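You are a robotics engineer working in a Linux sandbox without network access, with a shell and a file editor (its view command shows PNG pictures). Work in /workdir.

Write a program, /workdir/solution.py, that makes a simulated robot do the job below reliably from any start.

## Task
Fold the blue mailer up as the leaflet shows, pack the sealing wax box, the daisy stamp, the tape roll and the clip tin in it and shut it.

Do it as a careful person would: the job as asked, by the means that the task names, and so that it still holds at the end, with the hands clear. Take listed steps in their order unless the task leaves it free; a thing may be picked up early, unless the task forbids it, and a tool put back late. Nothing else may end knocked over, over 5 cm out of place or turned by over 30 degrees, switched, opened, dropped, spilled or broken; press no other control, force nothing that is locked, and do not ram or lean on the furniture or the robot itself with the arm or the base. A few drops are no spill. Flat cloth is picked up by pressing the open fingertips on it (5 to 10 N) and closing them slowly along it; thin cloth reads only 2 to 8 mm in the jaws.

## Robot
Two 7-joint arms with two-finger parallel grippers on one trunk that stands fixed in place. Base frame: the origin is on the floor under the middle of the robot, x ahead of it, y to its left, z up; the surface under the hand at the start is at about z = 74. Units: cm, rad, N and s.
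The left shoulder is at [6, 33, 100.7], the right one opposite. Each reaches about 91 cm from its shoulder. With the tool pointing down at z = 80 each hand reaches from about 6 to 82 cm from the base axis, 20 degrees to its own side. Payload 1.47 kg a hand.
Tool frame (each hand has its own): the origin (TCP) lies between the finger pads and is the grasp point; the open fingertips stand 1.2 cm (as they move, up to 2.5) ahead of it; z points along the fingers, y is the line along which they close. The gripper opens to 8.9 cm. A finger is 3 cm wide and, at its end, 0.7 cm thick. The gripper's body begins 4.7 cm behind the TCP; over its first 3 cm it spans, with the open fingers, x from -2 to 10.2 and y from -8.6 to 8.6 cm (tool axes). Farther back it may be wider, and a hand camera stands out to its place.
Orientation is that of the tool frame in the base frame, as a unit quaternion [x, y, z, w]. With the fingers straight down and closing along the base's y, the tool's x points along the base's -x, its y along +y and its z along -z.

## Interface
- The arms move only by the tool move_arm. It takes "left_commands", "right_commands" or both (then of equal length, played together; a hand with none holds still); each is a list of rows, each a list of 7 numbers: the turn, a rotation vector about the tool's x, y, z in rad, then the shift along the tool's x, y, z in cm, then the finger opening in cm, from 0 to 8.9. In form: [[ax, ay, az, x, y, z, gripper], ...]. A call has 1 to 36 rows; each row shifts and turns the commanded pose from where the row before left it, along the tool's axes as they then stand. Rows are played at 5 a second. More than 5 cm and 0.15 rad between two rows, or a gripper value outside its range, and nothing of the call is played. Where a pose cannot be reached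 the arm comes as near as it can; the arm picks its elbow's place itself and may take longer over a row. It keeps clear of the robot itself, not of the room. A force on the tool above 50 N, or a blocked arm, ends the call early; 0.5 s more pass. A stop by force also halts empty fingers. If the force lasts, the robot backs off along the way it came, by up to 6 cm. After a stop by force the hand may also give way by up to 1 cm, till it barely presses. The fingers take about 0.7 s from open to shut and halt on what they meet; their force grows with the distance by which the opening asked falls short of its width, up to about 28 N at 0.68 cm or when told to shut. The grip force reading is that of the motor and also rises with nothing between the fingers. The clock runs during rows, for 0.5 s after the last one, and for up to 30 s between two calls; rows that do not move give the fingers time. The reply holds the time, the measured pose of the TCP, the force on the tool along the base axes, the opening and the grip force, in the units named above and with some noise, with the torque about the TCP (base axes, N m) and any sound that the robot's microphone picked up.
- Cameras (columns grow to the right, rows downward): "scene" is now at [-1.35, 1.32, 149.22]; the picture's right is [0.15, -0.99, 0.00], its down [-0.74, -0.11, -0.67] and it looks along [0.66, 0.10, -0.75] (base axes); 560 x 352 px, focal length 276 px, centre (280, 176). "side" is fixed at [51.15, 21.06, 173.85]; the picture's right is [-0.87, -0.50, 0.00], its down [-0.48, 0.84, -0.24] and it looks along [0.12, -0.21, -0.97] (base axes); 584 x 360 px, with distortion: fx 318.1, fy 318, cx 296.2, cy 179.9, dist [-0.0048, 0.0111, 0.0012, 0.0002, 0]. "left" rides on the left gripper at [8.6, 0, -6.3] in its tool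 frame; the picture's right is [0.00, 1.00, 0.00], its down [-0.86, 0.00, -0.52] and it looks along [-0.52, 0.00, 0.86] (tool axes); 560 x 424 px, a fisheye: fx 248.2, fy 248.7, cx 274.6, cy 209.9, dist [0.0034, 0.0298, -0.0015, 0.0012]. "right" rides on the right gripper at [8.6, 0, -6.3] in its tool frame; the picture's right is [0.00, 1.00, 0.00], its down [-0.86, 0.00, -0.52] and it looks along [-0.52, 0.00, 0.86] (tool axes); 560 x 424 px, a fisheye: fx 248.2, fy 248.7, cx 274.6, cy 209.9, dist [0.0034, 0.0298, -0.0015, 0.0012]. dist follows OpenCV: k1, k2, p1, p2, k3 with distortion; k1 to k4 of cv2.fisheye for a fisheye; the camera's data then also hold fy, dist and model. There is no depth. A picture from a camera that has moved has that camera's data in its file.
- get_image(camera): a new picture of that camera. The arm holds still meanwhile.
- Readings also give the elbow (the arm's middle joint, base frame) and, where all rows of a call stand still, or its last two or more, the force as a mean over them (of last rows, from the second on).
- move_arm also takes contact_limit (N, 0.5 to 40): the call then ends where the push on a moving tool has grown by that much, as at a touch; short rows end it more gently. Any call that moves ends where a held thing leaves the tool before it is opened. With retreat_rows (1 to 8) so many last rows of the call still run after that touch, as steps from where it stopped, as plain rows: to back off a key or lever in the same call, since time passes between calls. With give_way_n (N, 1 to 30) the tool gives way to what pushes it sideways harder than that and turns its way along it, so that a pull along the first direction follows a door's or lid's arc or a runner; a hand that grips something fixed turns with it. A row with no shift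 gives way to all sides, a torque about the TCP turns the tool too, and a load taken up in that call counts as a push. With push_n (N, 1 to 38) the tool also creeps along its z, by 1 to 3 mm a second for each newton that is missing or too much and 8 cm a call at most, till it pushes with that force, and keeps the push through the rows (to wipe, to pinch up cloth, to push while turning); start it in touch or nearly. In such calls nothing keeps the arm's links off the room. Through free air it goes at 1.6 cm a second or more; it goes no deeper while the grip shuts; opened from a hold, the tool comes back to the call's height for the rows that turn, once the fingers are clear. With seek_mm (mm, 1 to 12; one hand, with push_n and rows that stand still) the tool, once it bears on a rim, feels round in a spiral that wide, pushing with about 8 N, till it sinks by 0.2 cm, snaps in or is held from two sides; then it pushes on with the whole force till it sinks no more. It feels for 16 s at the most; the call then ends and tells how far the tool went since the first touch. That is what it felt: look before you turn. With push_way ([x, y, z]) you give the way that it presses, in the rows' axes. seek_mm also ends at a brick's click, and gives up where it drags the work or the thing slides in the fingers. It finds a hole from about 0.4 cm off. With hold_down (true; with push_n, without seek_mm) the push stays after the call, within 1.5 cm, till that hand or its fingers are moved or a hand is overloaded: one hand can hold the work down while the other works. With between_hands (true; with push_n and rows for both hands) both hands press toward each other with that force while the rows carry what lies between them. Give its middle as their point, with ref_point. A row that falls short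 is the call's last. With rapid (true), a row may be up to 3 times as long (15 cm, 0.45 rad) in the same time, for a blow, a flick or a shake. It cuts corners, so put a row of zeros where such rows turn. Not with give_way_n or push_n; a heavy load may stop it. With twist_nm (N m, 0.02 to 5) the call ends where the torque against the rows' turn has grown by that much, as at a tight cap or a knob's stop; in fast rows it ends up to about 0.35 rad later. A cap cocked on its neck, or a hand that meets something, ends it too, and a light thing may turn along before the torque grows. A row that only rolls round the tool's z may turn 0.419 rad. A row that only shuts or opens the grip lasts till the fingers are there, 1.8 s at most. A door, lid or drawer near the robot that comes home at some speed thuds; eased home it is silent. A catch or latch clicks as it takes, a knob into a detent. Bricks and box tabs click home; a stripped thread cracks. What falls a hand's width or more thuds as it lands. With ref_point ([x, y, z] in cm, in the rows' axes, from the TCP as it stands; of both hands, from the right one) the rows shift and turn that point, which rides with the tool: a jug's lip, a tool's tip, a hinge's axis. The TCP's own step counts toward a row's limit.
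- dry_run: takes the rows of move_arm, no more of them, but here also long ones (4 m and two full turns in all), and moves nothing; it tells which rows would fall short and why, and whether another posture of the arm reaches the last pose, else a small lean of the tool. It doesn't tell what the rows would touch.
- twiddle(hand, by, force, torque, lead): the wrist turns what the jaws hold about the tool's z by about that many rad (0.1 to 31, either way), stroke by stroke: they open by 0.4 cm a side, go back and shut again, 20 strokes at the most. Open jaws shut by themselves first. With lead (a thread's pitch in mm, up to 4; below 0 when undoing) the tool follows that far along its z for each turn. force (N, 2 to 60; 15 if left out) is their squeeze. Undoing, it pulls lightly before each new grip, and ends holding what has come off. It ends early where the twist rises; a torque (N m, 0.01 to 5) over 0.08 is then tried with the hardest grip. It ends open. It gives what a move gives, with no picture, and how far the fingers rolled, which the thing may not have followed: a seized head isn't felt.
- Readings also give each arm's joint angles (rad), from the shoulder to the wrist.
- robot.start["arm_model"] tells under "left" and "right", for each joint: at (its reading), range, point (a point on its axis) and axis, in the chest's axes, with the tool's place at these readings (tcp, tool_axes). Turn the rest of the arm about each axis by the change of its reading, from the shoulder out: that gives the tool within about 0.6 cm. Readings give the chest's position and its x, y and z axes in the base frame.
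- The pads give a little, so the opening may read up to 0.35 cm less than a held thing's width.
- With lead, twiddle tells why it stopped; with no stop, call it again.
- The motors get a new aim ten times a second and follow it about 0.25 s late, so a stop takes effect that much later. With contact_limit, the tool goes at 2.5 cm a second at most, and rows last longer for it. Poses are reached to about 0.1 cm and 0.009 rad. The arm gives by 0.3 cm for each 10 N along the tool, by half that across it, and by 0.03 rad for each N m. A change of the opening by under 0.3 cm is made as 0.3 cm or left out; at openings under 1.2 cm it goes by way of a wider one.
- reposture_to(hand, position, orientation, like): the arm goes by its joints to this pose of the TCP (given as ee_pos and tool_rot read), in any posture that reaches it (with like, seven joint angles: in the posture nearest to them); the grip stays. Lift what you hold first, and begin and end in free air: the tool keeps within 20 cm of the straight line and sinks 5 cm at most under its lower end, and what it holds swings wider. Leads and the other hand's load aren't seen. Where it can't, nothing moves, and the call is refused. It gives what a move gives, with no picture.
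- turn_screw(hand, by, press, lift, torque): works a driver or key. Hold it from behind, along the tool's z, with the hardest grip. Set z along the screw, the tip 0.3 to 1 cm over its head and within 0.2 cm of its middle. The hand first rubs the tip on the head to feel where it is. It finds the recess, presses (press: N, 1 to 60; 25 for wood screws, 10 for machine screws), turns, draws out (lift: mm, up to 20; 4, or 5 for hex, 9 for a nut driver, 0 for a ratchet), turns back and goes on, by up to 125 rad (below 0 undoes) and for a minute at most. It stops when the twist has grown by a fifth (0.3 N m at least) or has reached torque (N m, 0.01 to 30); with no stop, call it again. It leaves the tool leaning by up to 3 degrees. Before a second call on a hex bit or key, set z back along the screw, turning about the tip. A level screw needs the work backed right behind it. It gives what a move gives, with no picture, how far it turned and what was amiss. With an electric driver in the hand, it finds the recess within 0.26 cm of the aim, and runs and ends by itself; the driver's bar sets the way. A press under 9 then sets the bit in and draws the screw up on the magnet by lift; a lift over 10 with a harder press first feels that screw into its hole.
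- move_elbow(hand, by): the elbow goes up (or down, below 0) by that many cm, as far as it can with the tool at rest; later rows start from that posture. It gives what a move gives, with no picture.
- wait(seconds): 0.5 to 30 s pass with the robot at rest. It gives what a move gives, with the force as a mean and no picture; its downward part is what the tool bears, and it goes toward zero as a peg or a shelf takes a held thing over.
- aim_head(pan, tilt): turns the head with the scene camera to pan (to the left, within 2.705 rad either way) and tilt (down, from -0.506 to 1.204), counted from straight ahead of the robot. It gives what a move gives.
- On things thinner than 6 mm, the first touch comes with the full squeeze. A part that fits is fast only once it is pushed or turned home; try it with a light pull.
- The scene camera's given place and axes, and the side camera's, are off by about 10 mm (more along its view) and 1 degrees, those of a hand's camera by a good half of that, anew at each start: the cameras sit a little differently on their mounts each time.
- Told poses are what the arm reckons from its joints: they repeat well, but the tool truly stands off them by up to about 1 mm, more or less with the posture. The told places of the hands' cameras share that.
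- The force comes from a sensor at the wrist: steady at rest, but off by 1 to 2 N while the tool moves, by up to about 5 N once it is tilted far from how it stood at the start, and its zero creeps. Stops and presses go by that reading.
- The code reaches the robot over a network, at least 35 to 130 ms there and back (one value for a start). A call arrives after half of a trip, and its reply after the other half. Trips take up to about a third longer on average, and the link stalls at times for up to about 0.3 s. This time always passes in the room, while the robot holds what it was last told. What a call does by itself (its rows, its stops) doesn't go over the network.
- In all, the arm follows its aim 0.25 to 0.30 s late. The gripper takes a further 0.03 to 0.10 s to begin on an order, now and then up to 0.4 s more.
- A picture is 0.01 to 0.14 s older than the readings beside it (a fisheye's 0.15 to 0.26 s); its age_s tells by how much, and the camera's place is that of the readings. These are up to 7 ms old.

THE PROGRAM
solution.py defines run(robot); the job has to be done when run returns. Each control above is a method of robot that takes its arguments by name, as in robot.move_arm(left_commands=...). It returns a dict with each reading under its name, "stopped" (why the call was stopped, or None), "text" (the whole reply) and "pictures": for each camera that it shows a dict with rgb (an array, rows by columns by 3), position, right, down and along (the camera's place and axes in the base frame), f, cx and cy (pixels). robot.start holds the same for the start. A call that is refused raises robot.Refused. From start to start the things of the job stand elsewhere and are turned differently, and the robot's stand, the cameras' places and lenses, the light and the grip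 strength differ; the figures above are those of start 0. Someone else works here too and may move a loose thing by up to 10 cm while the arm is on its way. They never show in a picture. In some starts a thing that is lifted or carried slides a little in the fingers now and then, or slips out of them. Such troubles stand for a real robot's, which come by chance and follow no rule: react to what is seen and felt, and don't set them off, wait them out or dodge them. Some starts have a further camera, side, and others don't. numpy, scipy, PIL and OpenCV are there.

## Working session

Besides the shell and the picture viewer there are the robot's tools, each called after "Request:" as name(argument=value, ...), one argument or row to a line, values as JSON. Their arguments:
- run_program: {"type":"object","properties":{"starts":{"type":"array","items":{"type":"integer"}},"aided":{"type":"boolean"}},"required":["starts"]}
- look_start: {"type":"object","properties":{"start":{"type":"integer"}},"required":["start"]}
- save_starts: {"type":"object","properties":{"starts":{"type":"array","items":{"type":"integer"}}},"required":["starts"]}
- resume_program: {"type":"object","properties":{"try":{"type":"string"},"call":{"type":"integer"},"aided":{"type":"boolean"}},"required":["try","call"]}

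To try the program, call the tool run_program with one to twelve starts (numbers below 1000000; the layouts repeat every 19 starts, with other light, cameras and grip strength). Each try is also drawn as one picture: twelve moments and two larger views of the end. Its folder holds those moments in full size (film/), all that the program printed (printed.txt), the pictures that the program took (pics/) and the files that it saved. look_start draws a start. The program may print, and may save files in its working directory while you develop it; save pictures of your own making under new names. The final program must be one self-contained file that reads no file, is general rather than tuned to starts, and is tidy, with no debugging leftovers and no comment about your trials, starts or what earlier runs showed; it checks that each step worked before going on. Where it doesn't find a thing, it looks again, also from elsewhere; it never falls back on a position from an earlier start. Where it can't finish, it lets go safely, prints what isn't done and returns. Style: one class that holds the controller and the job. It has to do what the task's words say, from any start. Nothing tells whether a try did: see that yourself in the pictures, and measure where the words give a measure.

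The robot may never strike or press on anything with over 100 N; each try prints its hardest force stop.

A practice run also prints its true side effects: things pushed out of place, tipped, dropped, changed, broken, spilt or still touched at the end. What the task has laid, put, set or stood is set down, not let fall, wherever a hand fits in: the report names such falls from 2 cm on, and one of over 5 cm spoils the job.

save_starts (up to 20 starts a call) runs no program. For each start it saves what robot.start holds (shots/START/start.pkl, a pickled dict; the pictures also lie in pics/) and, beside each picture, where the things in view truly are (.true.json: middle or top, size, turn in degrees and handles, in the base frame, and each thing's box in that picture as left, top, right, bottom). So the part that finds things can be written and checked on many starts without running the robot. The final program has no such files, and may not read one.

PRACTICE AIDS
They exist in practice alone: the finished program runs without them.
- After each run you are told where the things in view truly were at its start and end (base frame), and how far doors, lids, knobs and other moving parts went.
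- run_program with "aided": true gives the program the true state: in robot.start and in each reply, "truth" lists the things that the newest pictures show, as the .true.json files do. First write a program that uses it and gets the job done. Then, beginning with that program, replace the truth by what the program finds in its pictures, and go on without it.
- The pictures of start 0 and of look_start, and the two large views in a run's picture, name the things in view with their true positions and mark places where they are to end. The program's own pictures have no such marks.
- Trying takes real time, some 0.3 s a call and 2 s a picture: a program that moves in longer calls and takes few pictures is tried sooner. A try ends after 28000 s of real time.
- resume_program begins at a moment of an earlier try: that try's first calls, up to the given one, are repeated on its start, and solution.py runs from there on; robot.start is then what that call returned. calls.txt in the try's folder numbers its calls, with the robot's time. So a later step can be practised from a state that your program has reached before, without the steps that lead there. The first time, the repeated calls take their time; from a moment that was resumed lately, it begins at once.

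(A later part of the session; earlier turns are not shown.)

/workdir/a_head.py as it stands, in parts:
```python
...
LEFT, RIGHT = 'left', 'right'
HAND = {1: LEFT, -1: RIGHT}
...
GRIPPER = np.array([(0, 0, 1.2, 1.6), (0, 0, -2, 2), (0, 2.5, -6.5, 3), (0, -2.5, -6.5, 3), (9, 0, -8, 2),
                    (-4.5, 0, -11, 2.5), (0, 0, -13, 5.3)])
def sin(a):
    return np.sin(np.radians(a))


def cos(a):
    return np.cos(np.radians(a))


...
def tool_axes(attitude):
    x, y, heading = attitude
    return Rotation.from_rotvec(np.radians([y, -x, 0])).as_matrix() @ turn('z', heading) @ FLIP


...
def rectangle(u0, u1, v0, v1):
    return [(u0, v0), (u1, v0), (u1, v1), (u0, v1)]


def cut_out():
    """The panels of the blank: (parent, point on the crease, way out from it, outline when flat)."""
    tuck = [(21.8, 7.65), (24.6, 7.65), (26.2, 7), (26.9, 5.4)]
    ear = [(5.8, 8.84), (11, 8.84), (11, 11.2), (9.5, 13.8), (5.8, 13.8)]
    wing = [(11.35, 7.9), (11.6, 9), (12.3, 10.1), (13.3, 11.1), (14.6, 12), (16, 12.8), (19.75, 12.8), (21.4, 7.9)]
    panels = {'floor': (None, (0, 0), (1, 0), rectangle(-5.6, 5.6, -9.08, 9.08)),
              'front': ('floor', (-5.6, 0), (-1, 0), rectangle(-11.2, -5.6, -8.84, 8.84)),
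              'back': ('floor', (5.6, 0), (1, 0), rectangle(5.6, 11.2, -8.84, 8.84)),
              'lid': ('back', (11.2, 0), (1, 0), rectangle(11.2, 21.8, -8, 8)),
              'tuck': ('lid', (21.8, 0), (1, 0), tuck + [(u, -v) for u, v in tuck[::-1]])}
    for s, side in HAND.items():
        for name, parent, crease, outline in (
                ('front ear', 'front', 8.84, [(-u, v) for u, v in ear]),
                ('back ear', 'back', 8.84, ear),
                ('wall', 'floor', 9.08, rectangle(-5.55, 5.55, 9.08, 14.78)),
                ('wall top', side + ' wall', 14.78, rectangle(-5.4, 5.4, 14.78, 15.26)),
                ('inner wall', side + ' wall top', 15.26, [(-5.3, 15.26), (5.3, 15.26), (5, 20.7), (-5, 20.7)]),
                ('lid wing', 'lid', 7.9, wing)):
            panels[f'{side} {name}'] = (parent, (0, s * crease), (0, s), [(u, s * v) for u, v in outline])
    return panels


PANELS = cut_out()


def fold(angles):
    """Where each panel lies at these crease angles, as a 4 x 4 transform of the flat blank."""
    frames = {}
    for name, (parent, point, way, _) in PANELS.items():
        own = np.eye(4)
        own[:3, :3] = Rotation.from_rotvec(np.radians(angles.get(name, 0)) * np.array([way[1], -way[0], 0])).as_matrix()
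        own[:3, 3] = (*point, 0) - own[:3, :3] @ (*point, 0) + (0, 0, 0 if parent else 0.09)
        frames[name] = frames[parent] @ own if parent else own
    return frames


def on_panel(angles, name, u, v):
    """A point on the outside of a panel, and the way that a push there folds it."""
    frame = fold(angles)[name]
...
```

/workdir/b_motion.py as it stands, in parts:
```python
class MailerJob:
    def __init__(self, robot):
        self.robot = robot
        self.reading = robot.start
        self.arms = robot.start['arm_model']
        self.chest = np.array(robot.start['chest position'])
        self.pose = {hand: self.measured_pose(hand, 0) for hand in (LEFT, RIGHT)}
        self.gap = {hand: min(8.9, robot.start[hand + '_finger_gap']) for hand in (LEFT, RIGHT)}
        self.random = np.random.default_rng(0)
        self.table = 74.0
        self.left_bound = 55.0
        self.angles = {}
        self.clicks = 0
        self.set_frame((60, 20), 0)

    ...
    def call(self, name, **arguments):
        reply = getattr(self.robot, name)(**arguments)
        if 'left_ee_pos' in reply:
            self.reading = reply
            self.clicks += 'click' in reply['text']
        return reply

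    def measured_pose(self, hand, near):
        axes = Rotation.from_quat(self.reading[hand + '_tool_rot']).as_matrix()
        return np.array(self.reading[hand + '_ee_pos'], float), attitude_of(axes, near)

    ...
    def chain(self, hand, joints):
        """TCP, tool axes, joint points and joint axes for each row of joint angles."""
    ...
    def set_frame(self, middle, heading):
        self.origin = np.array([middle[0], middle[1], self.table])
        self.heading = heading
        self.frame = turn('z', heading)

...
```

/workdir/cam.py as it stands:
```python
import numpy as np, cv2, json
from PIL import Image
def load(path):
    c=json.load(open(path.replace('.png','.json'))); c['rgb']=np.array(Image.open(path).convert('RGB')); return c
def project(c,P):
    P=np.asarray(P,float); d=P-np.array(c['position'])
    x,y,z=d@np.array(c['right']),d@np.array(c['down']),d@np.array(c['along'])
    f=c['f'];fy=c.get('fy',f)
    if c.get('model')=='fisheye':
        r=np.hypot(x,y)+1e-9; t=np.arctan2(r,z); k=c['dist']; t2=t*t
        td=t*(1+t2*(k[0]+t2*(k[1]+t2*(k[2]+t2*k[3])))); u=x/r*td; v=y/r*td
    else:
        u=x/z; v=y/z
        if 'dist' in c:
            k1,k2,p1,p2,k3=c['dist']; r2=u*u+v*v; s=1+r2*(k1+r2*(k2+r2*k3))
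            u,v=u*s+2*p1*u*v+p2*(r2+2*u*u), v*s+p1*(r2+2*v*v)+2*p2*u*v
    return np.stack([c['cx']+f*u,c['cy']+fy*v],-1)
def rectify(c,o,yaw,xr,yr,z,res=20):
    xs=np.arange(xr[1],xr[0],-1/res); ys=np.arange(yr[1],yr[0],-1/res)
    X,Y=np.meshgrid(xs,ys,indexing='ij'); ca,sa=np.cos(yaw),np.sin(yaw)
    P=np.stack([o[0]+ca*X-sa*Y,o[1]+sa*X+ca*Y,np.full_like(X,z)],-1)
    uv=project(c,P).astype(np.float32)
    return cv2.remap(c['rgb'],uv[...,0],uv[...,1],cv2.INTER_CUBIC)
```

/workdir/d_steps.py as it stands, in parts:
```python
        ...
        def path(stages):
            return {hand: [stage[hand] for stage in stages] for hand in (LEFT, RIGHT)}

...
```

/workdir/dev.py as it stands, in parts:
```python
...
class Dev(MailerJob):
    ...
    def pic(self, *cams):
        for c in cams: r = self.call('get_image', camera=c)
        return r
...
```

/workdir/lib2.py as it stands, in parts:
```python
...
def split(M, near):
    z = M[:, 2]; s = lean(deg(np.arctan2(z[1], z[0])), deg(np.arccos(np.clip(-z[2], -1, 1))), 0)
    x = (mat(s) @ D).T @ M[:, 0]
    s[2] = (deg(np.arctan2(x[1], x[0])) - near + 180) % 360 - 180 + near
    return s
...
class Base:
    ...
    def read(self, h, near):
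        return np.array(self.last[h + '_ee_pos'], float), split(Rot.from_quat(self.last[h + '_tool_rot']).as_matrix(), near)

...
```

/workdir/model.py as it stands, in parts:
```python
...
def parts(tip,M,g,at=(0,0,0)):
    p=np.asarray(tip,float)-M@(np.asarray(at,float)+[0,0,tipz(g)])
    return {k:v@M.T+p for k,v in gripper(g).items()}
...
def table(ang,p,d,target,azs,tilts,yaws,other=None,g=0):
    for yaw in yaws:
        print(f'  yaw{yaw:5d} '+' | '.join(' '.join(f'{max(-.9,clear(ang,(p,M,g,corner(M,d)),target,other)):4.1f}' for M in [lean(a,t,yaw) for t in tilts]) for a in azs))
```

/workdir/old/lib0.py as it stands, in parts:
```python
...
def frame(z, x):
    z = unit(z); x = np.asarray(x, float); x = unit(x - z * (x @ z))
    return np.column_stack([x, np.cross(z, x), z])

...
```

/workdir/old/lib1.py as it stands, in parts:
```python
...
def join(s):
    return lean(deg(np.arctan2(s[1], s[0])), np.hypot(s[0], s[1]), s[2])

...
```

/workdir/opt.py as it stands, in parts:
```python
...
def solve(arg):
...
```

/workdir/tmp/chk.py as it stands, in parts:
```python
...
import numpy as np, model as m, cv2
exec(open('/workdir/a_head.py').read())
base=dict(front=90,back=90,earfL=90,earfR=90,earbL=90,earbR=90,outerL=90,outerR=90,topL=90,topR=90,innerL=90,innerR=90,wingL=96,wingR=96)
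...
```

View /workdir/tmp/a.png

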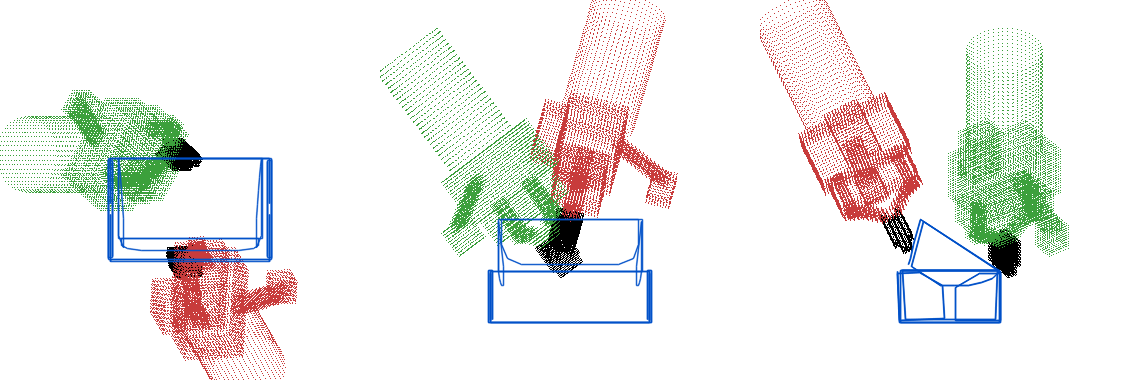

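```bash
cd /workdir && python3 - <<'EOF'
import json,glob,numpy as np,pickle
from PIL import Image
M=Image.new('RGB',(5*300,4*190))
for i in range(19):
    st=pickle.load(open(f'shots/{i}/start.pkl','rb'))
    T={}
    for f in glob.glob(f'shots/{i}/pics/*.true.json'):
        d=json.load(open(f)); T.update({t['name']:t for t in (d if isinstance(d,list) else d['things'])})
    m,t=T['blue mailer'],T.get('gift tray')
    if t:
        c,s=abs(np.cos(np.radians(t['yaw']))),abs(np.sin(np.radians(t['yaw']))); t=(t['centre'][:2],t['yaw'],round(t['centre'][1]+(t['size'][0]*s+t['size'][1]*c)/2,1))
    print(i,m['centre'],m['yaw']+90,t,len(st['pictures']),st['head pan, tilt'],np.round(st['left_ee_pos']),np.round(st['right_ee_pos']))
    im=Image.open(f'shots/{i}/pics/000_scene.png').convert('RGB').crop((130,60,430,250)); M.paste(im,((i%5)*300,(i//5)*190))
M.save('tmp/a.png')
EOF
```

```text
0 [58.6, 23.9, 74.1] 2.0 ([71.8, -14.1], -174.0, np.float64(-1.2)) 4 [0.148, 0.843] [ 48.  23. 100.] [ 58. -28. 100.]
1 [59.1, 21.2, 74.1] 21.0 ([63.4, -15.7], -163.0, np.float64(-1.4)) 4 [-0.012, 0.881] [44. 14. 98.] [ 55. -29.  98.]
2 [61.6, 19.2, 74.1] 16.0 None 4 [0.115, 0.885] [49. 21. 98.] [ 42. -20. 106.]
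3 [63.6, 20.4, 74.1] 9.0 ([68.4, -13.4], -90.0, np.float64(-3.9)) 4 [-0.014, 0.834] [44. 22. 99.] [ 45. -23. 101.]
4 [60.9, 26.5, 74.1] 33.0 None 4 [0.07, 0.857] [ 42.  20. 105.] [ 45. -66.  98.]
5 [62.6, 28.7, 74.1] 3.0 ([68.6, -12.4], -7.0, np.float64(0.7)) 4 [0.211, 0.838] [ 46.  18. 100.] [ 44. -14. 104.]
6 [58.5, 24.5, 74.1] 18.0 ([63.5, -17.5], 0.0, np.float64(-5.5)) 4 [-0.209, 0.689] [ 43.  18. 107.] [ 54. -22.  98.]
7 [60.6, 13.0, 74.1] 15.0 ([66.4, -26.2], -75.0, np.float64(-13.9)) 4 [-0.127, 0.86] [ 37.  12. 108.] [ 49. -31. 103.]
8 [61.8, 27.5, 74.1] -5.0 None 4 [0.202, 0.855] [44. 28. 99.] [ 44. -13. 105.]
9 [61.1, 18.6, 74.1] -3.0 None 4 [-0.094, 0.885] [ 47.  23. 100.] [ 42. -19. 103.]
10 [63.9, 24.8, 74.1] -3.0 ([63.8, -10.2], -90.0, np.float64(-0.7)) 4 [0.213, 0.824] [ 40.  23. 108.] [ 45. -11. 100.]
11 [59.6, 23.1, 74.1] 1.0 None 4 [-0.072, 0.888] [ 44.  15. 101.] [ 43. -17. 106.]
12 [59.0, 17.5, 74.1] 18.0 ([61.3, -15.5], 82.0, np.float64(-4.4)) 4 [0.031, 0.873] [ 37.  13. 108.] [ 43. -18. 104.]
13 [61.1, 18.7, 74.1] 15.0 None 4 [-0.065, 0.876] [ 43.  17. 107.] [ 33. -63.  98.]
14 [63.0, 30.3, 74.1] -11.0 None 4 [0.309, 0.703] [47. 25. 99.] [ 48. -63. 100.]
15 [62.1, 28.7, 74.1] 10.0 ([72.0, -10.8], -110.0, np.float64(2.2)) 4 [0.262, 0.85] [ 42.  20. 108.] [ 45. -12. 100.]
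16 [59.2, 17.1, 74.1] 18.0 ([67.4, -16.3], -86.0, np.float64(-6.0)) 4 [0.01, 0.862] [ 41.  21. 105.] [ 41. -21. 103.]
17 [60.5, 23.2, 74.1] 30.0 ([62.1, -12.6], -168.0, np.float64(1.1)) 4 [0.175, 0.864] [ 41.  22. 108.] [ 44. -13. 101.]
18 [62.0, 23.6, 74.1] -3.0 ([64.1, -8.5], 77.0, np.float64(3.5)) 4 [0.117, 0.853] [ 42.  19. 108.] [ 45. -12. 105.]
```

View /workdir/tmp/a.png

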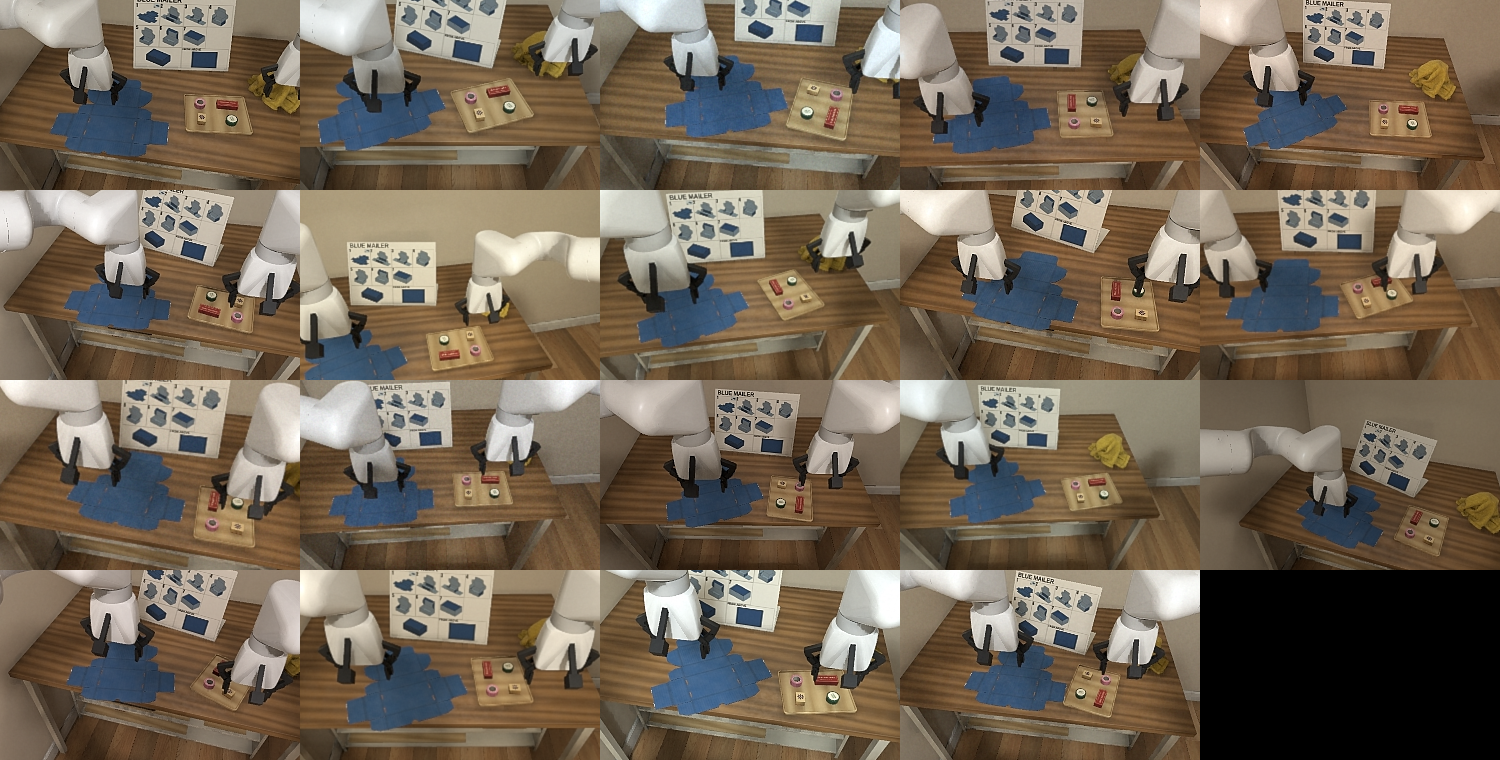

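```bash
cd /workdir && ls runs/016_start0/pics | head -30; cat runs/016_start0/log.txt | head -12; python3 - <<'EOF'
import sys; sys.path.insert(0,'/workdir')
from cam import *
import glob
fs=sorted(f for f in glob.glob('runs/016_start0/pics/*.png') if 'left' in f or 'right' in f)
for f in fs:
    c=load(f); print(f,np.round(c['position'],1),np.round(c['along'],2),{k:v for k,v in c.items() if k in('age_s','model','f')})
print(c.keys())
EOF
```

```text
000_left.json
000_left.png
000_right.json
000_right.png
000_scene.json
000_scene.png
000_side.json
000_side.png
003_left.json
003_left.png
007_left.json
007_left.png
010_left.json
010_left.png
014_left.json
014_left.png
018_left.json
018_left.png
020_side.json
020_side.png
021_scene.json
021_scene.png
#0 locate [58.6 23.9 74. ] 2.0 tilt 0 clock 0.0
runs/016_start0/pics/000_left.png [ 39.8  22.4 106.1] [ 0.52  0.   -0.86] {'f': 248.2, 'model': 'fisheye', 'age_s': 0.208}
runs/016_start0/pics/000_right.png [ 49.4 -28.  106.3] [ 0.52  0.   -0.86] {'f': 248.2, 'model': 'fisheye', 'age_s': 0.198}
runs/016_start0/pics/003_left.png [70.8 19.7 93.4] [-0.01  0.11 -0.99] {'f': 248.2, 'model': 'fisheye', 'age_s': 0.201}
runs/016_start0/pics/007_left.png [75.2 24.5 93.5] [-0.11 -0.   -0.99] {'f': 248.2, 'model': 'fisheye', 'age_s': 0.201}
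runs/016_start0/pics/010_left.png [65.1 26.2 93.4] [-0.11 -0.   -0.99] {'f': 248.2, 'model': 'fisheye', 'age_s': 0.206}
runs/016_start0/pics/014_left.png [55.7 19.2 93.5] [-0.    0.11 -0.99] {'f': 248.2, 'model': 'fisheye', 'age_s': 0.196}
runs/016_start0/pics/018_left.png [50.7 31.6 93.5] [ 0.11  0.01 -0.99] {'f': 248.2, 'model': 'fisheye', 'age_s': 0.209}
dict_keys(['position', 'right', 'down', 'along', 'f', 'cx', 'cy', 'fy', 'dist', 'model', 'age_s', 'rgb'])
```

```bash
cd /workdir && python3 - <<'EOF'
import sys; sys.path.insert(0,'/workdir')
from cam import *
exec(open('a_head.py').read())
ims=[]
for f,xr in (('007',(8,29)),('014',(-13,8))):
    c=load(f'runs/016_start0/pics/{f}_left.png')
    im=rectify(c,(58.6,23.9),np.radians(2),xr,(-22,22),74.18,res=26)
    im=(255*(im/255)**0.7).astype(np.uint8)
    for n,p in PANELS.items():
        q=np.array(p[3],float); q=np.c_[(22-q[:,1])*26,(xr[1]-q[:,0])*26]
        cv2.polylines(im,[(q*16).astype(np.int32)],True,(255,255,0),1,cv2.LINE_AA,4)
    ims.append(im)
Image.fromarray(np.vstack(ims)).save('tmp/a.png')
EOF
```

```text
(no output)
```

View /workdir/tmp/a.png

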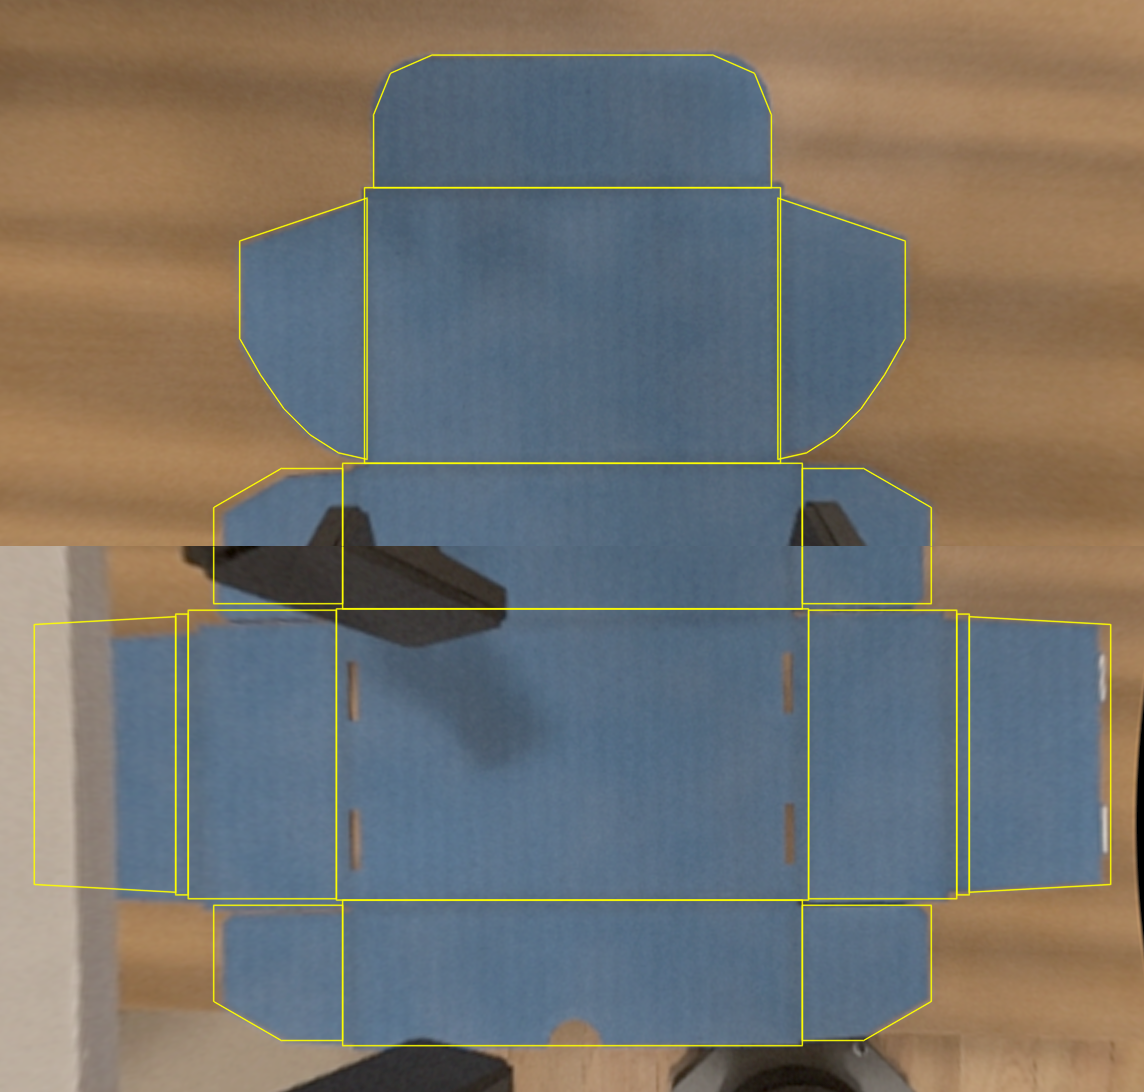

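```bash
cd /workdir && python3 - <<'EOF'
import pickle
for i in (0,6,7,14):
    st=pickle.load(open(f'shots/{i}/start.pkl','rb'))
    for c in ('scene','left'):
        p=st['pictures'][c]; print(i,c,p['rgb'].shape,p['rgb'].dtype,{k:(v if not hasattr(v,'round') else v.round(2)) for k,v in p.items() if k!='rgb'})
print([k for k in st])
EOF
python3 - <<'EOF'
import sys; sys.path.insert(0,'/workdir')
from PIL import Image
import glob
M=Image.new('RGB',(1680,848))
for k,(i,c) in enumerate(((0,'right'),(7,'right'),(12,'right'),(14,'left'),(17,'right'),(10,'right'))):
    M.paste(Image.open(f'/workdir/shots/{i}/pics/000_{c}.png').convert('RGB'),((k%3)*560,(k//3)*424))
M.save('/workdir/tmp/a.png')
EOF
```

```text
0 scene (352, 560, 3) uint8 {'position': array([ -1.35,   1.32, 149.22]), 'right': array([ 0.15, -0.99,  0.  ]), 'down': array([-0.74, -0.11, -0.67]), 'along': array([ 0.66,  0.1 , -0.75]), 'f': 275.9, 'cx': 280.0, 'cy': 176.0, 'age_s': 0.105}
0 left (424, 560, 3) uint8 {'position': array([ 39.83,  22.44, 106.12]), 'right': array([-0.,  1.,  0.]), 'down': array([0.86, 0.  , 0.52]), 'along': array([ 0.52,  0.  , -0.86]), 'f': 248.2, 'cx': 274.6, 'cy': 209.9, 'fy': 248.7, 'dist': array([ 0.  ,  0.03, -0.  ,  0.  ]), 'model': 'fisheye', 'age_s': 0.208}
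6 scene (352, 560, 3) uint8 {'position': array([ -0.72,  -2.02, 150.75]), 'right': array([-0.21, -0.98,  0.  ]), 'down': array([-0.62,  0.13, -0.77]), 'along': array([ 0.75, -0.16, -0.64]), 'f': 244.7, 'cx': 280.0, 'cy': 176.0, 'age_s': 0.033}
6 left (424, 560, 3) uint8 {'position': array([ 34.15,  17.51, 113.35]), 'right': array([-0.,  1.,  0.]), 'down': array([0.86, 0.  , 0.52]), 'along': array([ 0.52,  0.  , -0.86]), 'f': 248.2, 'cx': 274.6, 'cy': 209.9, 'fy': 248.7, 'dist': array([ 0.  ,  0.03, -0.  ,  0.  ]), 'model': 'fisheye', 'age_s': 0.218}
7 scene (352, 560, 3) uint8 {'position': array([ -1.52,  -1.11, 149.16]), 'right': array([-0.13, -0.99,  0.  ]), 'down': array([-0.75,  0.1 , -0.65]), 'along': array([ 0.65, -0.08, -0.76]), 'f': 239.5, 'cx': 280.0, 'cy': 176.0, 'age_s': 0.032}
7 left (424, 560, 3) uint8 {'position': array([ 28.83,  11.61, 114.33]), 'right': array([0., 1., 0.]), 'down': array([ 0.85, -0.  ,  0.52]), 'along': array([ 0.52, -0.  , -0.85]), 'f': 248.2, 'cx': 274.6, 'cy': 209.9, 'fy': 248.7, 'dist': array([ 0.  ,  0.03, -0.  ,  0.  ]), 'model': 'fisheye', 'age_s': 0.18}
14 scene (352, 560, 3) uint8 {'position': array([ -1.02,   2.93, 150.62]), 'right': array([ 0.3 , -0.95,  0.  ]), 'down': array([-0.62, -0.2 , -0.76]), 'along': array([ 0.73,  0.23, -0.65]), 'f': 221.4, 'cx': 280.0, 'cy': 176.0, 'age_s': 0.018}
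14 left (424, 560, 3) uint8 {'position': array([ 37.99,  25.01, 104.93]), 'right': array([-0.,  1.,  0.]), 'down': array([0.86, 0.  , 0.52]), 'along': array([ 0.52,  0.  , -0.86]), 'f': 248.2, 'cx': 274.6, 'cy': 209.9, 'fy': 248.7, 'dist': array([ 0.  ,  0.03, -0.  ,  0.  ]), 'model': 'fisheye', 'age_s': 0.25}
['stopped', 'text', 'clock', 'left_ee_pos', 'left_tool_rot', 'left_wrist_force', 'left_moment', 'left_finger_gap', 'left_gripper_force', 'left_joint angles', 'left_elbow', 'right_ee_pos', 'right_tool_rot', 'right_wrist_force', 'right_moment', 'right_finger_gap', 'right_gripper_force', 'right_joint angles', 'right_elbow', 'chest position', 'chest axes', 'head pan, tilt', 'pictures', 'arm_model']
```

View /workdir/tmp/a.png

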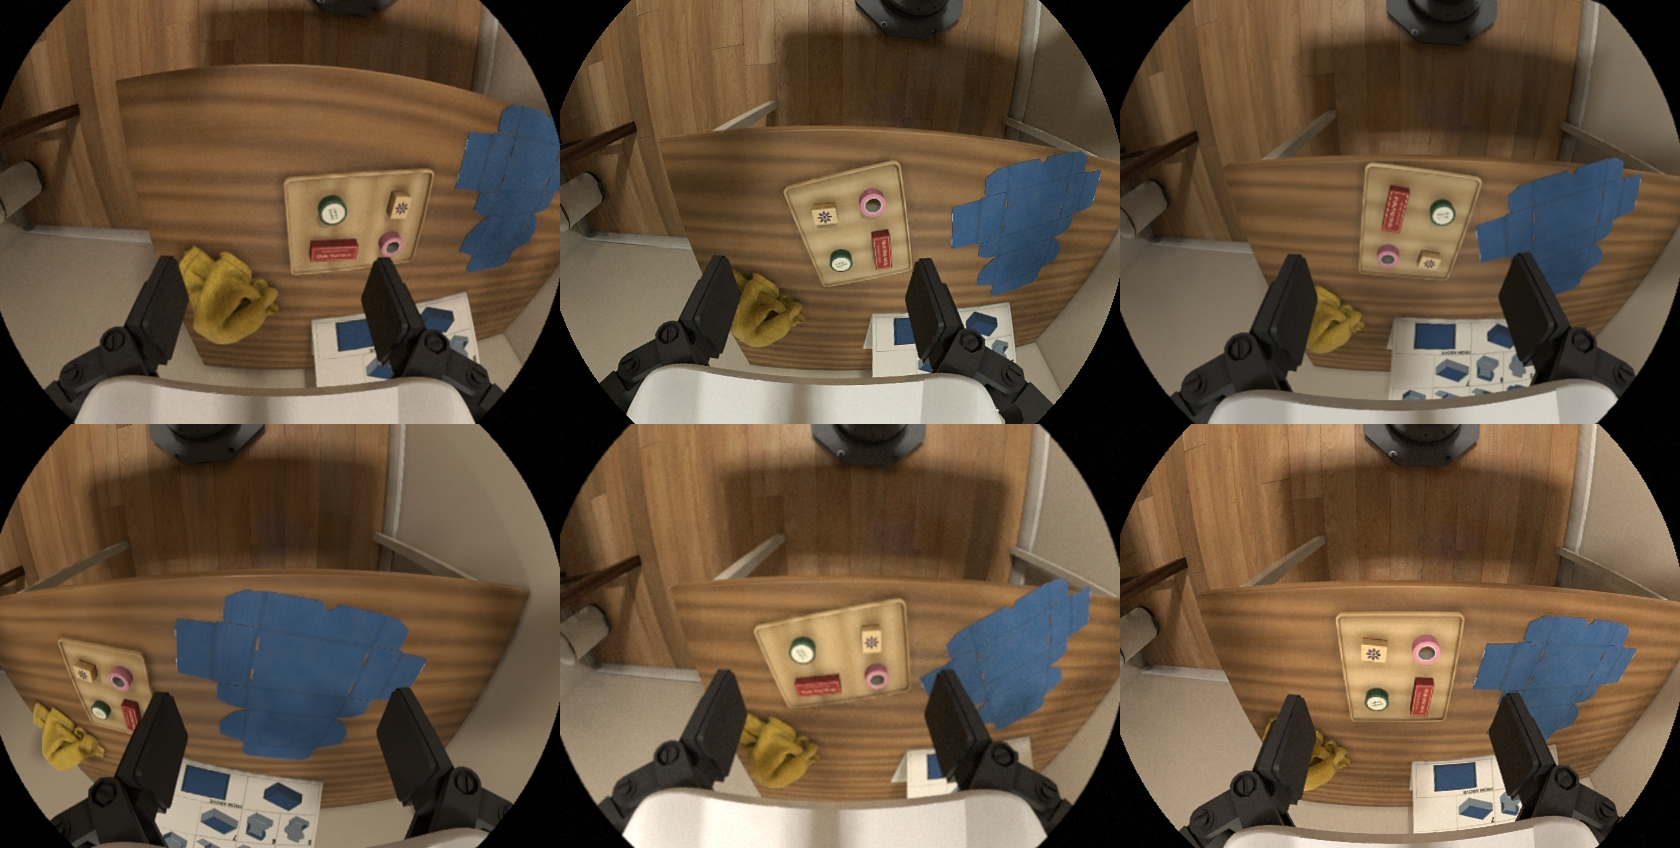

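```bash
cd /workdir && cat > c_vision.py <<'EOF'
    # ---- Seeing

    def project(self, view, points):
        """Pixel positions of points in the base frame, and the pixels per cm there."""
        error = self.camera_error[view['camera']]
        axes = np.transpose([view['right'], view['down'], view['along']]) @ Rotation.from_rotvec(error[3:] / 50).as_matrix()
        local = (points - view['position']) @ axes - error[:3]
        off, depth = np.linalg.norm(local[..., :2], axis=-1) + 1e-9, local[..., 2]
        if view.get('model') == 'fisheye':
            angle, depth = np.minimum(np.arctan2(off, depth), 1.5), np.hypot(off, depth)
            radius = angle * np.polyval([*view['dist'][::-1], 1], angle ** 2)
        else:
            depth = np.maximum(depth, 5)
            radius = off / depth
        return local[..., :2] * (radius / off)[..., None] * (view['f'], view.get('fy', view['f'])) + (view['cx'], view['cy']), view['f'] / depth

    def robot_balls(self, hand):
        """Spheres (middles, radii) that cover an arm and its gripper as they stand."""
        joints = self.chain(hand, np.array([self.reading[hand + '_joint angles']]))[2][0]
        (tcp, attitude), gap = self.measured_pose(hand, 0), self.reading[hand + '_finger_gap']
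        own = [(0, s * (gap / 2 + 0.5), z, 1.9) for s in HAND for z in (1.2, -0.5, -2)]
        own += [(0, s * (gap / 2 + 2.5), -4, 2.4) for s in HAND] + [(0, 0, -z, 5.3) for z in range(13, 30, 4)]
        own = np.r_[own, GRIPPER[2:6]]
        arm = np.concatenate([np.linspace(joints[i], joints[j], 8) for i, j in ((1, 3), (3, 4), (4, 6))])
        return np.r_[tcp + own[:, :3] @ tool_axes(attitude).T, arm], np.r_[own[:, 3], [7.5] * len(arm)]

    def view(self, camera):
        """A new picture, with where it is blue and where the robot does not hide the table."""
        view = dict(self.call('get_image', camera=camera)['pictures'][camera], camera=camera)
        rgb = cv2.GaussianBlur(view['rgb'].astype(np.float32), (0, 0), 0.7)
        view['blueness'] = rgb[..., 2] - rgb[..., 0]
        view['blue'] = view['blueness'] > 0.1 * (rgb[..., 2] + rgb[..., 0]) + 2
        hidden = np.zeros(rgb.shape[:2], np.uint8)
        for hand in (LEFT, RIGHT):
            middles, radii = self.robot_balls(hand)
            ahead = (middles - view['position']) @ view['along'] > radii
            for (column, row), scale, radius in zip(*self.project(view, middles[ahead]), radii[ahead]):
                cv2.circle(hidden, (int(column), int(row)), int(1.1 * scale * radius), 1, -1)
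        rows, columns = np.indices(hidden.shape)
        view['open'] = (hidden == 0) & (np.hypot(columns - view['cx'], rows - view['cy']) < 1.08 * view['f'])
        return view

    def rims(self):
        """The points round each panel in the base frame, and the panels' normals there."""
        frames = fold(self.angles)
        points = np.concatenate([rim @ frames[name][:3, :2].T + frames[name][:3, 3] for name, rim in RIMS.items()])
        normals = np.repeat([frames[name][:3, 2] for name in RIMS], RIM_SIZES, axis=0)
        return points @ self.frame.T + self.origin, normals @ self.frame.T

    @staticmethod
    def silhouette(view, pixels):
        mask = np.zeros(view['blue'].shape, np.uint8)
        for rim in np.split(np.rint(16 * pixels).astype(np.int32), np.cumsum(RIM_SIZES)[:-1]):
            cv2.fillPoly(mask, [rim], 1, cv2.LINE_8, 4)
        return mask

    def mismatch(self, views):
        """The area of the supposed mailer that is not blue, less the area that is, in cm² a picture."""
        points, total = self.rims()[0], 0
        for view in views:
            pixels, scale = self.project(view, points)
            shown = (self.silhouette(view, pixels) > 0) & view['open']
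            total += (np.count_nonzero(shown) - 2 * np.count_nonzero(shown & view['blue'])) / np.mean(scale) ** 2
        return total / len(views)

    def edges(self, view, reach):
        """Pairs points of the supposed outline with the blue's edge, up to `reach` cm across it."""
        def sample(image, places):
            places = places.astype(np.float32)
            return cv2.remap(image.astype(np.float32), places[..., 0], places[..., 1], cv2.INTER_LINEAR)

        points, normals = self.rims()
        pixels, scale = self.project(view, points)
        along = pixels[RIM_NEXT] - pixels
        across = along[:, ::-1] * (1, -1) / (np.linalg.norm(along, axis=1, keepdims=True) + 1e-9)
        middles = pixels + along / 2
        inside = sample(self.silhouette(view, pixels), middles[:, None] + across[:, None] * [[-2], [2]])
        across *= np.sign(inside[:, :1] - inside[:, 1:])
        face = np.sign(np.sum((self.project(view, points + normals)[0] - pixels) * across, axis=1))
        width = max(3, reach * np.mean(scale))
        steps = np.arange(-width - 2, width + 2.1, 0.5)
        lines = middles[:, None] + across[:, None] * steps[:, None]
        outer = (inside.min(1) < 0.05) & (inside.max(1) > 0.5) & (sample(view['open'], lines).min(1) > 0.5)
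        blueness, blue = sample(view['blueness'], lines), sample(view['blue'], lines)
        drop = (blueness[:, 2:-6] - blueness[:, 6:-2])[:, :] if False else blueness[:, 3:-5] - blueness[:, 5:-3]
        drop = np.maximum(drop, 0) * (blue[:, :-8] > 0.5) * (blue[:, 8:] < 0.5)
        steps = steps[4:-4]
        best = np.argmax(drop * np.exp(-(steps / width) ** 2), axis=1)
        peak = np.maximum(drop - 0.5 * drop[np.arange(len(best)), best][:, None], 0) * (abs(steps - steps[best][:, None]) < 1.6)
        found = np.flatnonzero(outer & (peak.sum(1) > 2))
        offset = peak[found] @ steps / peak[found].sum(1)
        return found, face[found], across[found], np.sum(middles * across, axis=1)[found] + offset, np.count_nonzero(outer)

    def fit(self, views, creases=(), cameras=(), reaches=(1.5, 1.0, 0.6, 0.4)):
        """Fits the mailer's place, the given creases and the given cameras' mounts to the blue's edges.

        Returns the share of the visible outline that lies on such an edge."""
        def apply(values):
            self.set_frame(values[:2], 5 * values[2])
            self.angles.update(zip(creases, 10 * values[3:]))
            self.camera_error.update(zip(cameras, values[3 + len(creases):].reshape(-1, 6)))

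        def misses(values):
            apply(values)
            (points, normals), parts = self.rims(), []
            for view, (found, face, across, wanted, _) in zip(views, pairs):
                places = (points[found] + points[RIM_NEXT[found]]) / 2 + 0.09 * face[:, None] * normals[found]
                parts.append(np.sum(self.project(view, places)[0] * across, axis=1) - wanted)
            return np.concatenate(parts)

        values = np.r_[self.origin[:2], self.heading / 5, [self.angles.get(name, 0) / 10 for name in creases],
                       np.ravel([self.camera_error[camera] for camera in cameras])]
        prior = np.r_[values[:3 + len(creases)], np.zeros(6 * len(cameras))]
        pull = np.diag(np.r_[[0.05] * 3, [1.0] * len(creases), [2.0] * 6 * len(cameras)])
        for reach in np.repeat(reaches, 2):
            pairs = [self.edges(view, reach) for view in views]
            miss = misses(values)
            slope = np.transpose([(misses(values + 0.01 * step) - miss) / 0.01 for step in np.eye(len(values))])
            change = np.zeros(len(values))
            for _ in range(6):
                weighted = slope.T / (1 + ((miss + slope @ change) / (2 * reach)) ** 2)
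                change = -np.linalg.solve(weighted @ slope + pull, weighted @ miss + pull @ (values - prior))
            values = values + change
            apply(values)
        return np.count_nonzero(abs(misses(values)) < 1.5) / max(1, sum(pair[-1] for pair in pairs))

EOF
sed -i 's/        drop = (blueness\[:, 2:-6\].*/        drop = blueness[:, 3:-5] - blueness[:, 5:-3]/' c_vision.py
python3 - <<'EOF'
s=open('/workdir/a_head.py').read()
i,j=s.index("def cut_out():"),s.index("def fold(angles):")
s=s[:i]+'''def cut_out():
    """The panels of the blank: (parent, point on the crease, way out from it, outline when flat)."""
    def mirrored(half):
        return half + [(u, -v) for u, v in half[::-1]]

    ear = [(5.8, 8.85), (10.95, 8.85), (10.8, 11.3), (9.3, 13.78), (5.8, 13.78)]
    wing = [(11.5, 8.24), (11.75, 9.25), (12.45, 10.4), (13.45, 11.4), (14.8, 12.3), (16.25, 13.1), (20.1, 13.1), (21.9, 8.24)]
    panels = {'floor': (None, (0, 0), (1, 0), rectangle(-5.6, 5.6, -9.08, 9.08)),
              'front': ('floor', (-5.6, 0), (-1, 0), mirrored([(-5.6, 8.85), (-11.24, 8.85), (-11.24, 1), (-10.4, 0.6)])),
              'back': ('floor', (5.6, 0), (1, 0), rectangle(5.6, 11.3, -8.85, 8.85)),
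              'lid': ('back', (11.3, 0), (1, 0), rectangle(11.3, 22.28, -8.24, 8.24)),
              'tuck': ('lid', (22.28, 0), (1, 0), mirrored([(22.28, 7.85), (25.2, 7.85), (26.7, 7.2), (27.38, 5.6)]))}
    for s, side in HAND.items():
        for name, parent, crease, outline in (
                ('front ear', 'front', 8.85, [(-u, v) for u, v in ear]),
                ('back ear', 'back', 8.85, ear),
                ('wall', 'floor', 9.08, rectangle(-5.55, 5.55, 9.08, 14.79)),
                ('wall top', side + ' wall', 14.79, rectangle(-5.4, 5.4, 14.79, 15.27)),
                ('inner wall', side + ' wall top', 15.27, [(-5.3, 15.27), (5.3, 15.27), (5.05, 20.6), (-5.05, 20.6)]),
                ('lid wing', 'lid', 8.24, wing)):
            panels[f'{side} {name}'] = (parent, (0, s * crease), (0, s), [(u, s * v) for u, v in outline])
    return panels


def ring(outline):
    """Points at most 1 cm apart round an outline."""
    corners = np.array(outline, float)
    return np.concatenate([np.linspace(a, b, int(np.linalg.norm(b - a)) + 1, endpoint=False)
                           for a, b in zip(corners, np.roll(corners, -1, axis=0))])


PANELS = cut_out()
RIMS = {name: ring(panel[3]) for name, panel in PANELS.items()}
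RIM_SIZES = [len(rim) for rim in RIMS.values()]
RIM_NEXT = np.concatenate([np.roll(part, -1) for part in np.split(np.arange(sum(RIM_SIZES)), np.cumsum(RIM_SIZES)[:-1])])


'''+s[j:]
open('/workdir/a_head.py','w').write(s)
s=open('/workdir/b_motion.py').read()
s=s.replace("        self.angles = {}\n","        self.angles = {}\n        self.camera_error = {camera: np.zeros(6) for camera in ('scene', LEFT, RIGHT)}\n")
open('/workdir/b_motion.py','w').write(s)
EOF
cat > vt.py <<'EOF'
"""offline vision stub"""
import sys,pickle,json,glob,time,os
sys.path.insert(0,'/workdir')
import cam
from PIL import Image
exec(''.join(open('/workdir/'+f).read() for f in ('a_head.py','b_motion.py','c_vision.py','d_steps.py','e_pack.py','f_shut.py')))
np.set_printoptions(precision=2,suppress=True,linewidth=200)
class Stub:
    def __init__(s,i=0): s.start=pickle.load(open(f'/workdir/shots/{i}/start.pkl','rb')); s.pics=dict(s.start['pictures'])
    def get_image(s,camera): return {'pictures':{camera:s.pics[camera]}}
def truth(i):
    T={}
    for f in glob.glob(f'/workdir/shots/{i}/pics/*.true.json'):
        d=json.load(open(f)); T.update({t['name']:t for t in (d if isinstance(d,list) else d['things'])})
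    return T
def loadpic(f):
    c=cam.load(f); return {k:(np.array(v) if isinstance(v,list) else v) for k,v in c.items()}
def overlay(b,v,zoom=1,crop=True,size=(560,424)):
    im=(255*(v['rgb']/255)**.7).astype(np.uint8); im[~v['open']]//=2
    px=b.project(v,b.rims()[0])[0]
    lo,hi=px.min(0)-12,px.max(0)+12
    z=min(size[0]/(hi-lo)[0],size[1]/(hi-lo)[1]) if crop else 1
    if not crop: lo=np.zeros(2)
    im=cv2.warpAffine(im,np.array([[z,0,-z*lo[0]],[0,z,-z*lo[1]]]),size,flags=cv2.INTER_CUBIC)
    for rim in np.split(np.rint(16*(px-lo)*z).astype(np.int32),np.cumsum(RIM_SIZES)[:-1]): cv2.polylines(im,[rim],True,(255,255,0),1,cv2.LINE_AA,4)
    return im
def sheet(ims,cols=3):
    ims=list(ims); ims+=[np.zeros_like(ims[0])]*(-len(ims)%cols)
    Image.fromarray(np.vstack([np.hstack(ims[i:i+cols]) for i in range(0,len(ims),cols)])).save('/workdir/tmp/a.png')
EOF
cat > tmp/t1.py <<'EOF'
import sys; sys.path.insert(0,'/workdir')
from vt import *
r=Stub(0); b=MailerJob(r); views=[b.view(c) for c in ('scene','left','right')]
for f in ('003','007','010','014','018'):
    p=r.pics['left']=loadpic(f'/workdir/runs/016_start0/pics/{f}_left.png')
    A=np.c_[p['right'],p['down'],p['along']]@np.array([[0,1,0],[-.856,0,-.517],[-.517,0,.856]])
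    b.reading=dict(b.reading,left_ee_pos=p['position']-A@(8.6,0,-6.3),left_tool_rot=Rotation.from_matrix(A).as_quat())
    views.append(b.view('left'))
b.set_frame((58.6,23.9),2); t=time.time()
print(b.fit(views,(),('scene','left','right')),time.time()-t,b.origin,b.heading,b.camera_error)
sheet([overlay(b,v,crop=False) for v in views[:6]])
res=40; u=np.arange(29,-13,-1/res); v=np.arange(22,-22,-1/res); U,V=np.meshgrid(u,v,indexing='ij')
acc=0;W=0
for sgn in (1,-1):
  P=np.stack([U,sgn*V,U*0+.14],-1)@b.frame.T+b.origin
  for w in views[1:2]+views[3:]:
    px,sc=b.project(w,P); px=px.astype(np.float32)
    wt=cv2.remap(w['open'].astype(np.float32),px[...,0],px[...,1],1)*(sc/10)**6
    acc=acc+cv2.remap(w['rgb'],px[...,0],px[...,1],cv2.INTER_CUBIC)*wt[...,None]; W=W+wt
im=(255*(acc/(W[...,None]+1e-9)/255)**.7).astype(np.uint8)[:,:22*res].copy()
for n,p in PANELS.items():
    q=np.array(p[3],float); q=np.c_[(22-q[:,1])*res,(29-q[:,0])*res]
    cv2.polylines(im,[(q*16).astype(np.int32)],True,(255,255,0),1,cv2.LINE_AA,4)
Image.fromarray(np.rot90(im).copy()).save('/workdir/tmp/b.png')
EOF
python3 tmp/t1.py
```

```text
0.9073514602215509 0.29027700424194336 [58.55 23.81 74.  ] 2.4707498117548305 {'scene': array([ 0.04,  0.35, -1.3 ,  0.7 ,  0.46, -0.64]), 'left': array([-0.1 , -0.34, -0.46, -0.47, -0.03,  0.34]), 'right': array([ 0.08,  0.07, -0.16,  0.06,  0.  , -0.05])}
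```

View /workdir/tmp/b.png

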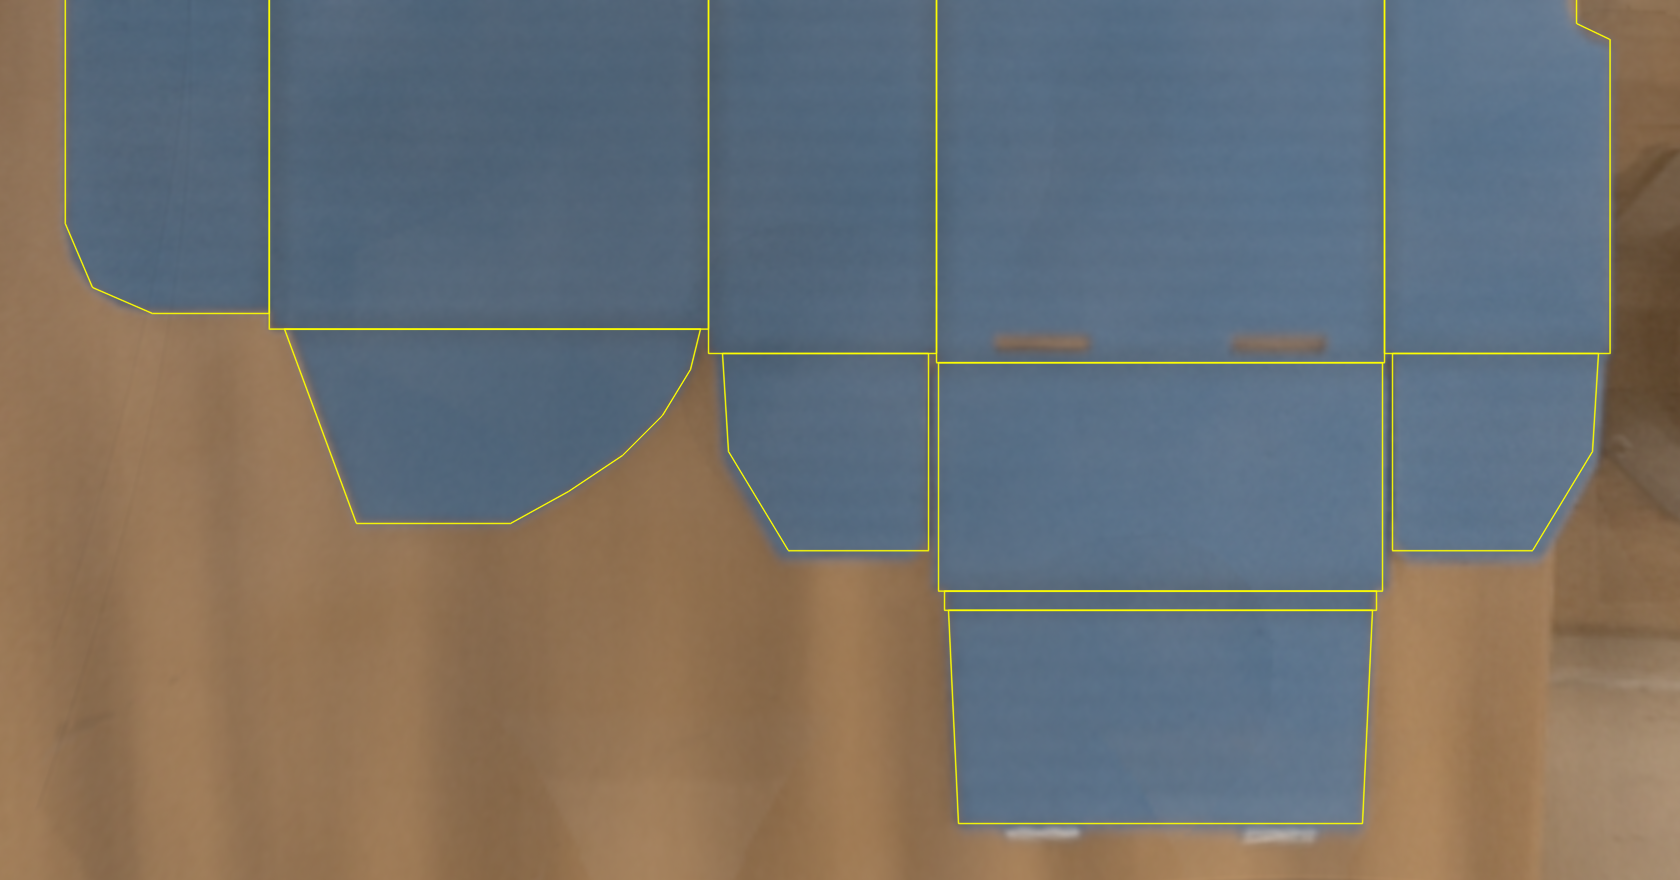

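```bash
cd /workdir && python3 - <<'EOF'
s=open('a_head.py').read()
s=s.replace("ear = [(5.8, 8.85), (10.95, 8.85), (10.8, 11.3), (9.3, 13.78), (5.8, 13.78)]","ear = [(5.8, 8.85), (11.07, 8.85), (10.92, 11.4), (9.4, 14), (5.8, 14)]")
s=s.replace("(25.2, 7.85), (26.7, 7.2), (27.38, 5.6)]","(25.3, 7.85), (26.4, 7.5), (27.1, 6.75), (27.4, 5.6)]").replace("(5.05, 20.6), (-5.05, 20.6)","(5.1, 20.65), (-5.1, 20.65)")
open('a_head.py','w').write(s)
EOF
cat > tmp/t2.py <<'EOF'
import sys; sys.path.insert(0,'/workdir')
from vt import *
ims=[]
for i in (0,1,3,5,6,7,10,12,15,16,17,18):
    T=truth(i); t=T['gift tray']; c=Stub(i).pics['right']
    ims.append(cam.rectify(c,t['centre'],np.radians(t['yaw']),(-12,12),(-15,15),76.4,res=13))
sheet(ims,4)
EOF
python3 tmp/t2.py
```

```text
(no output)
```

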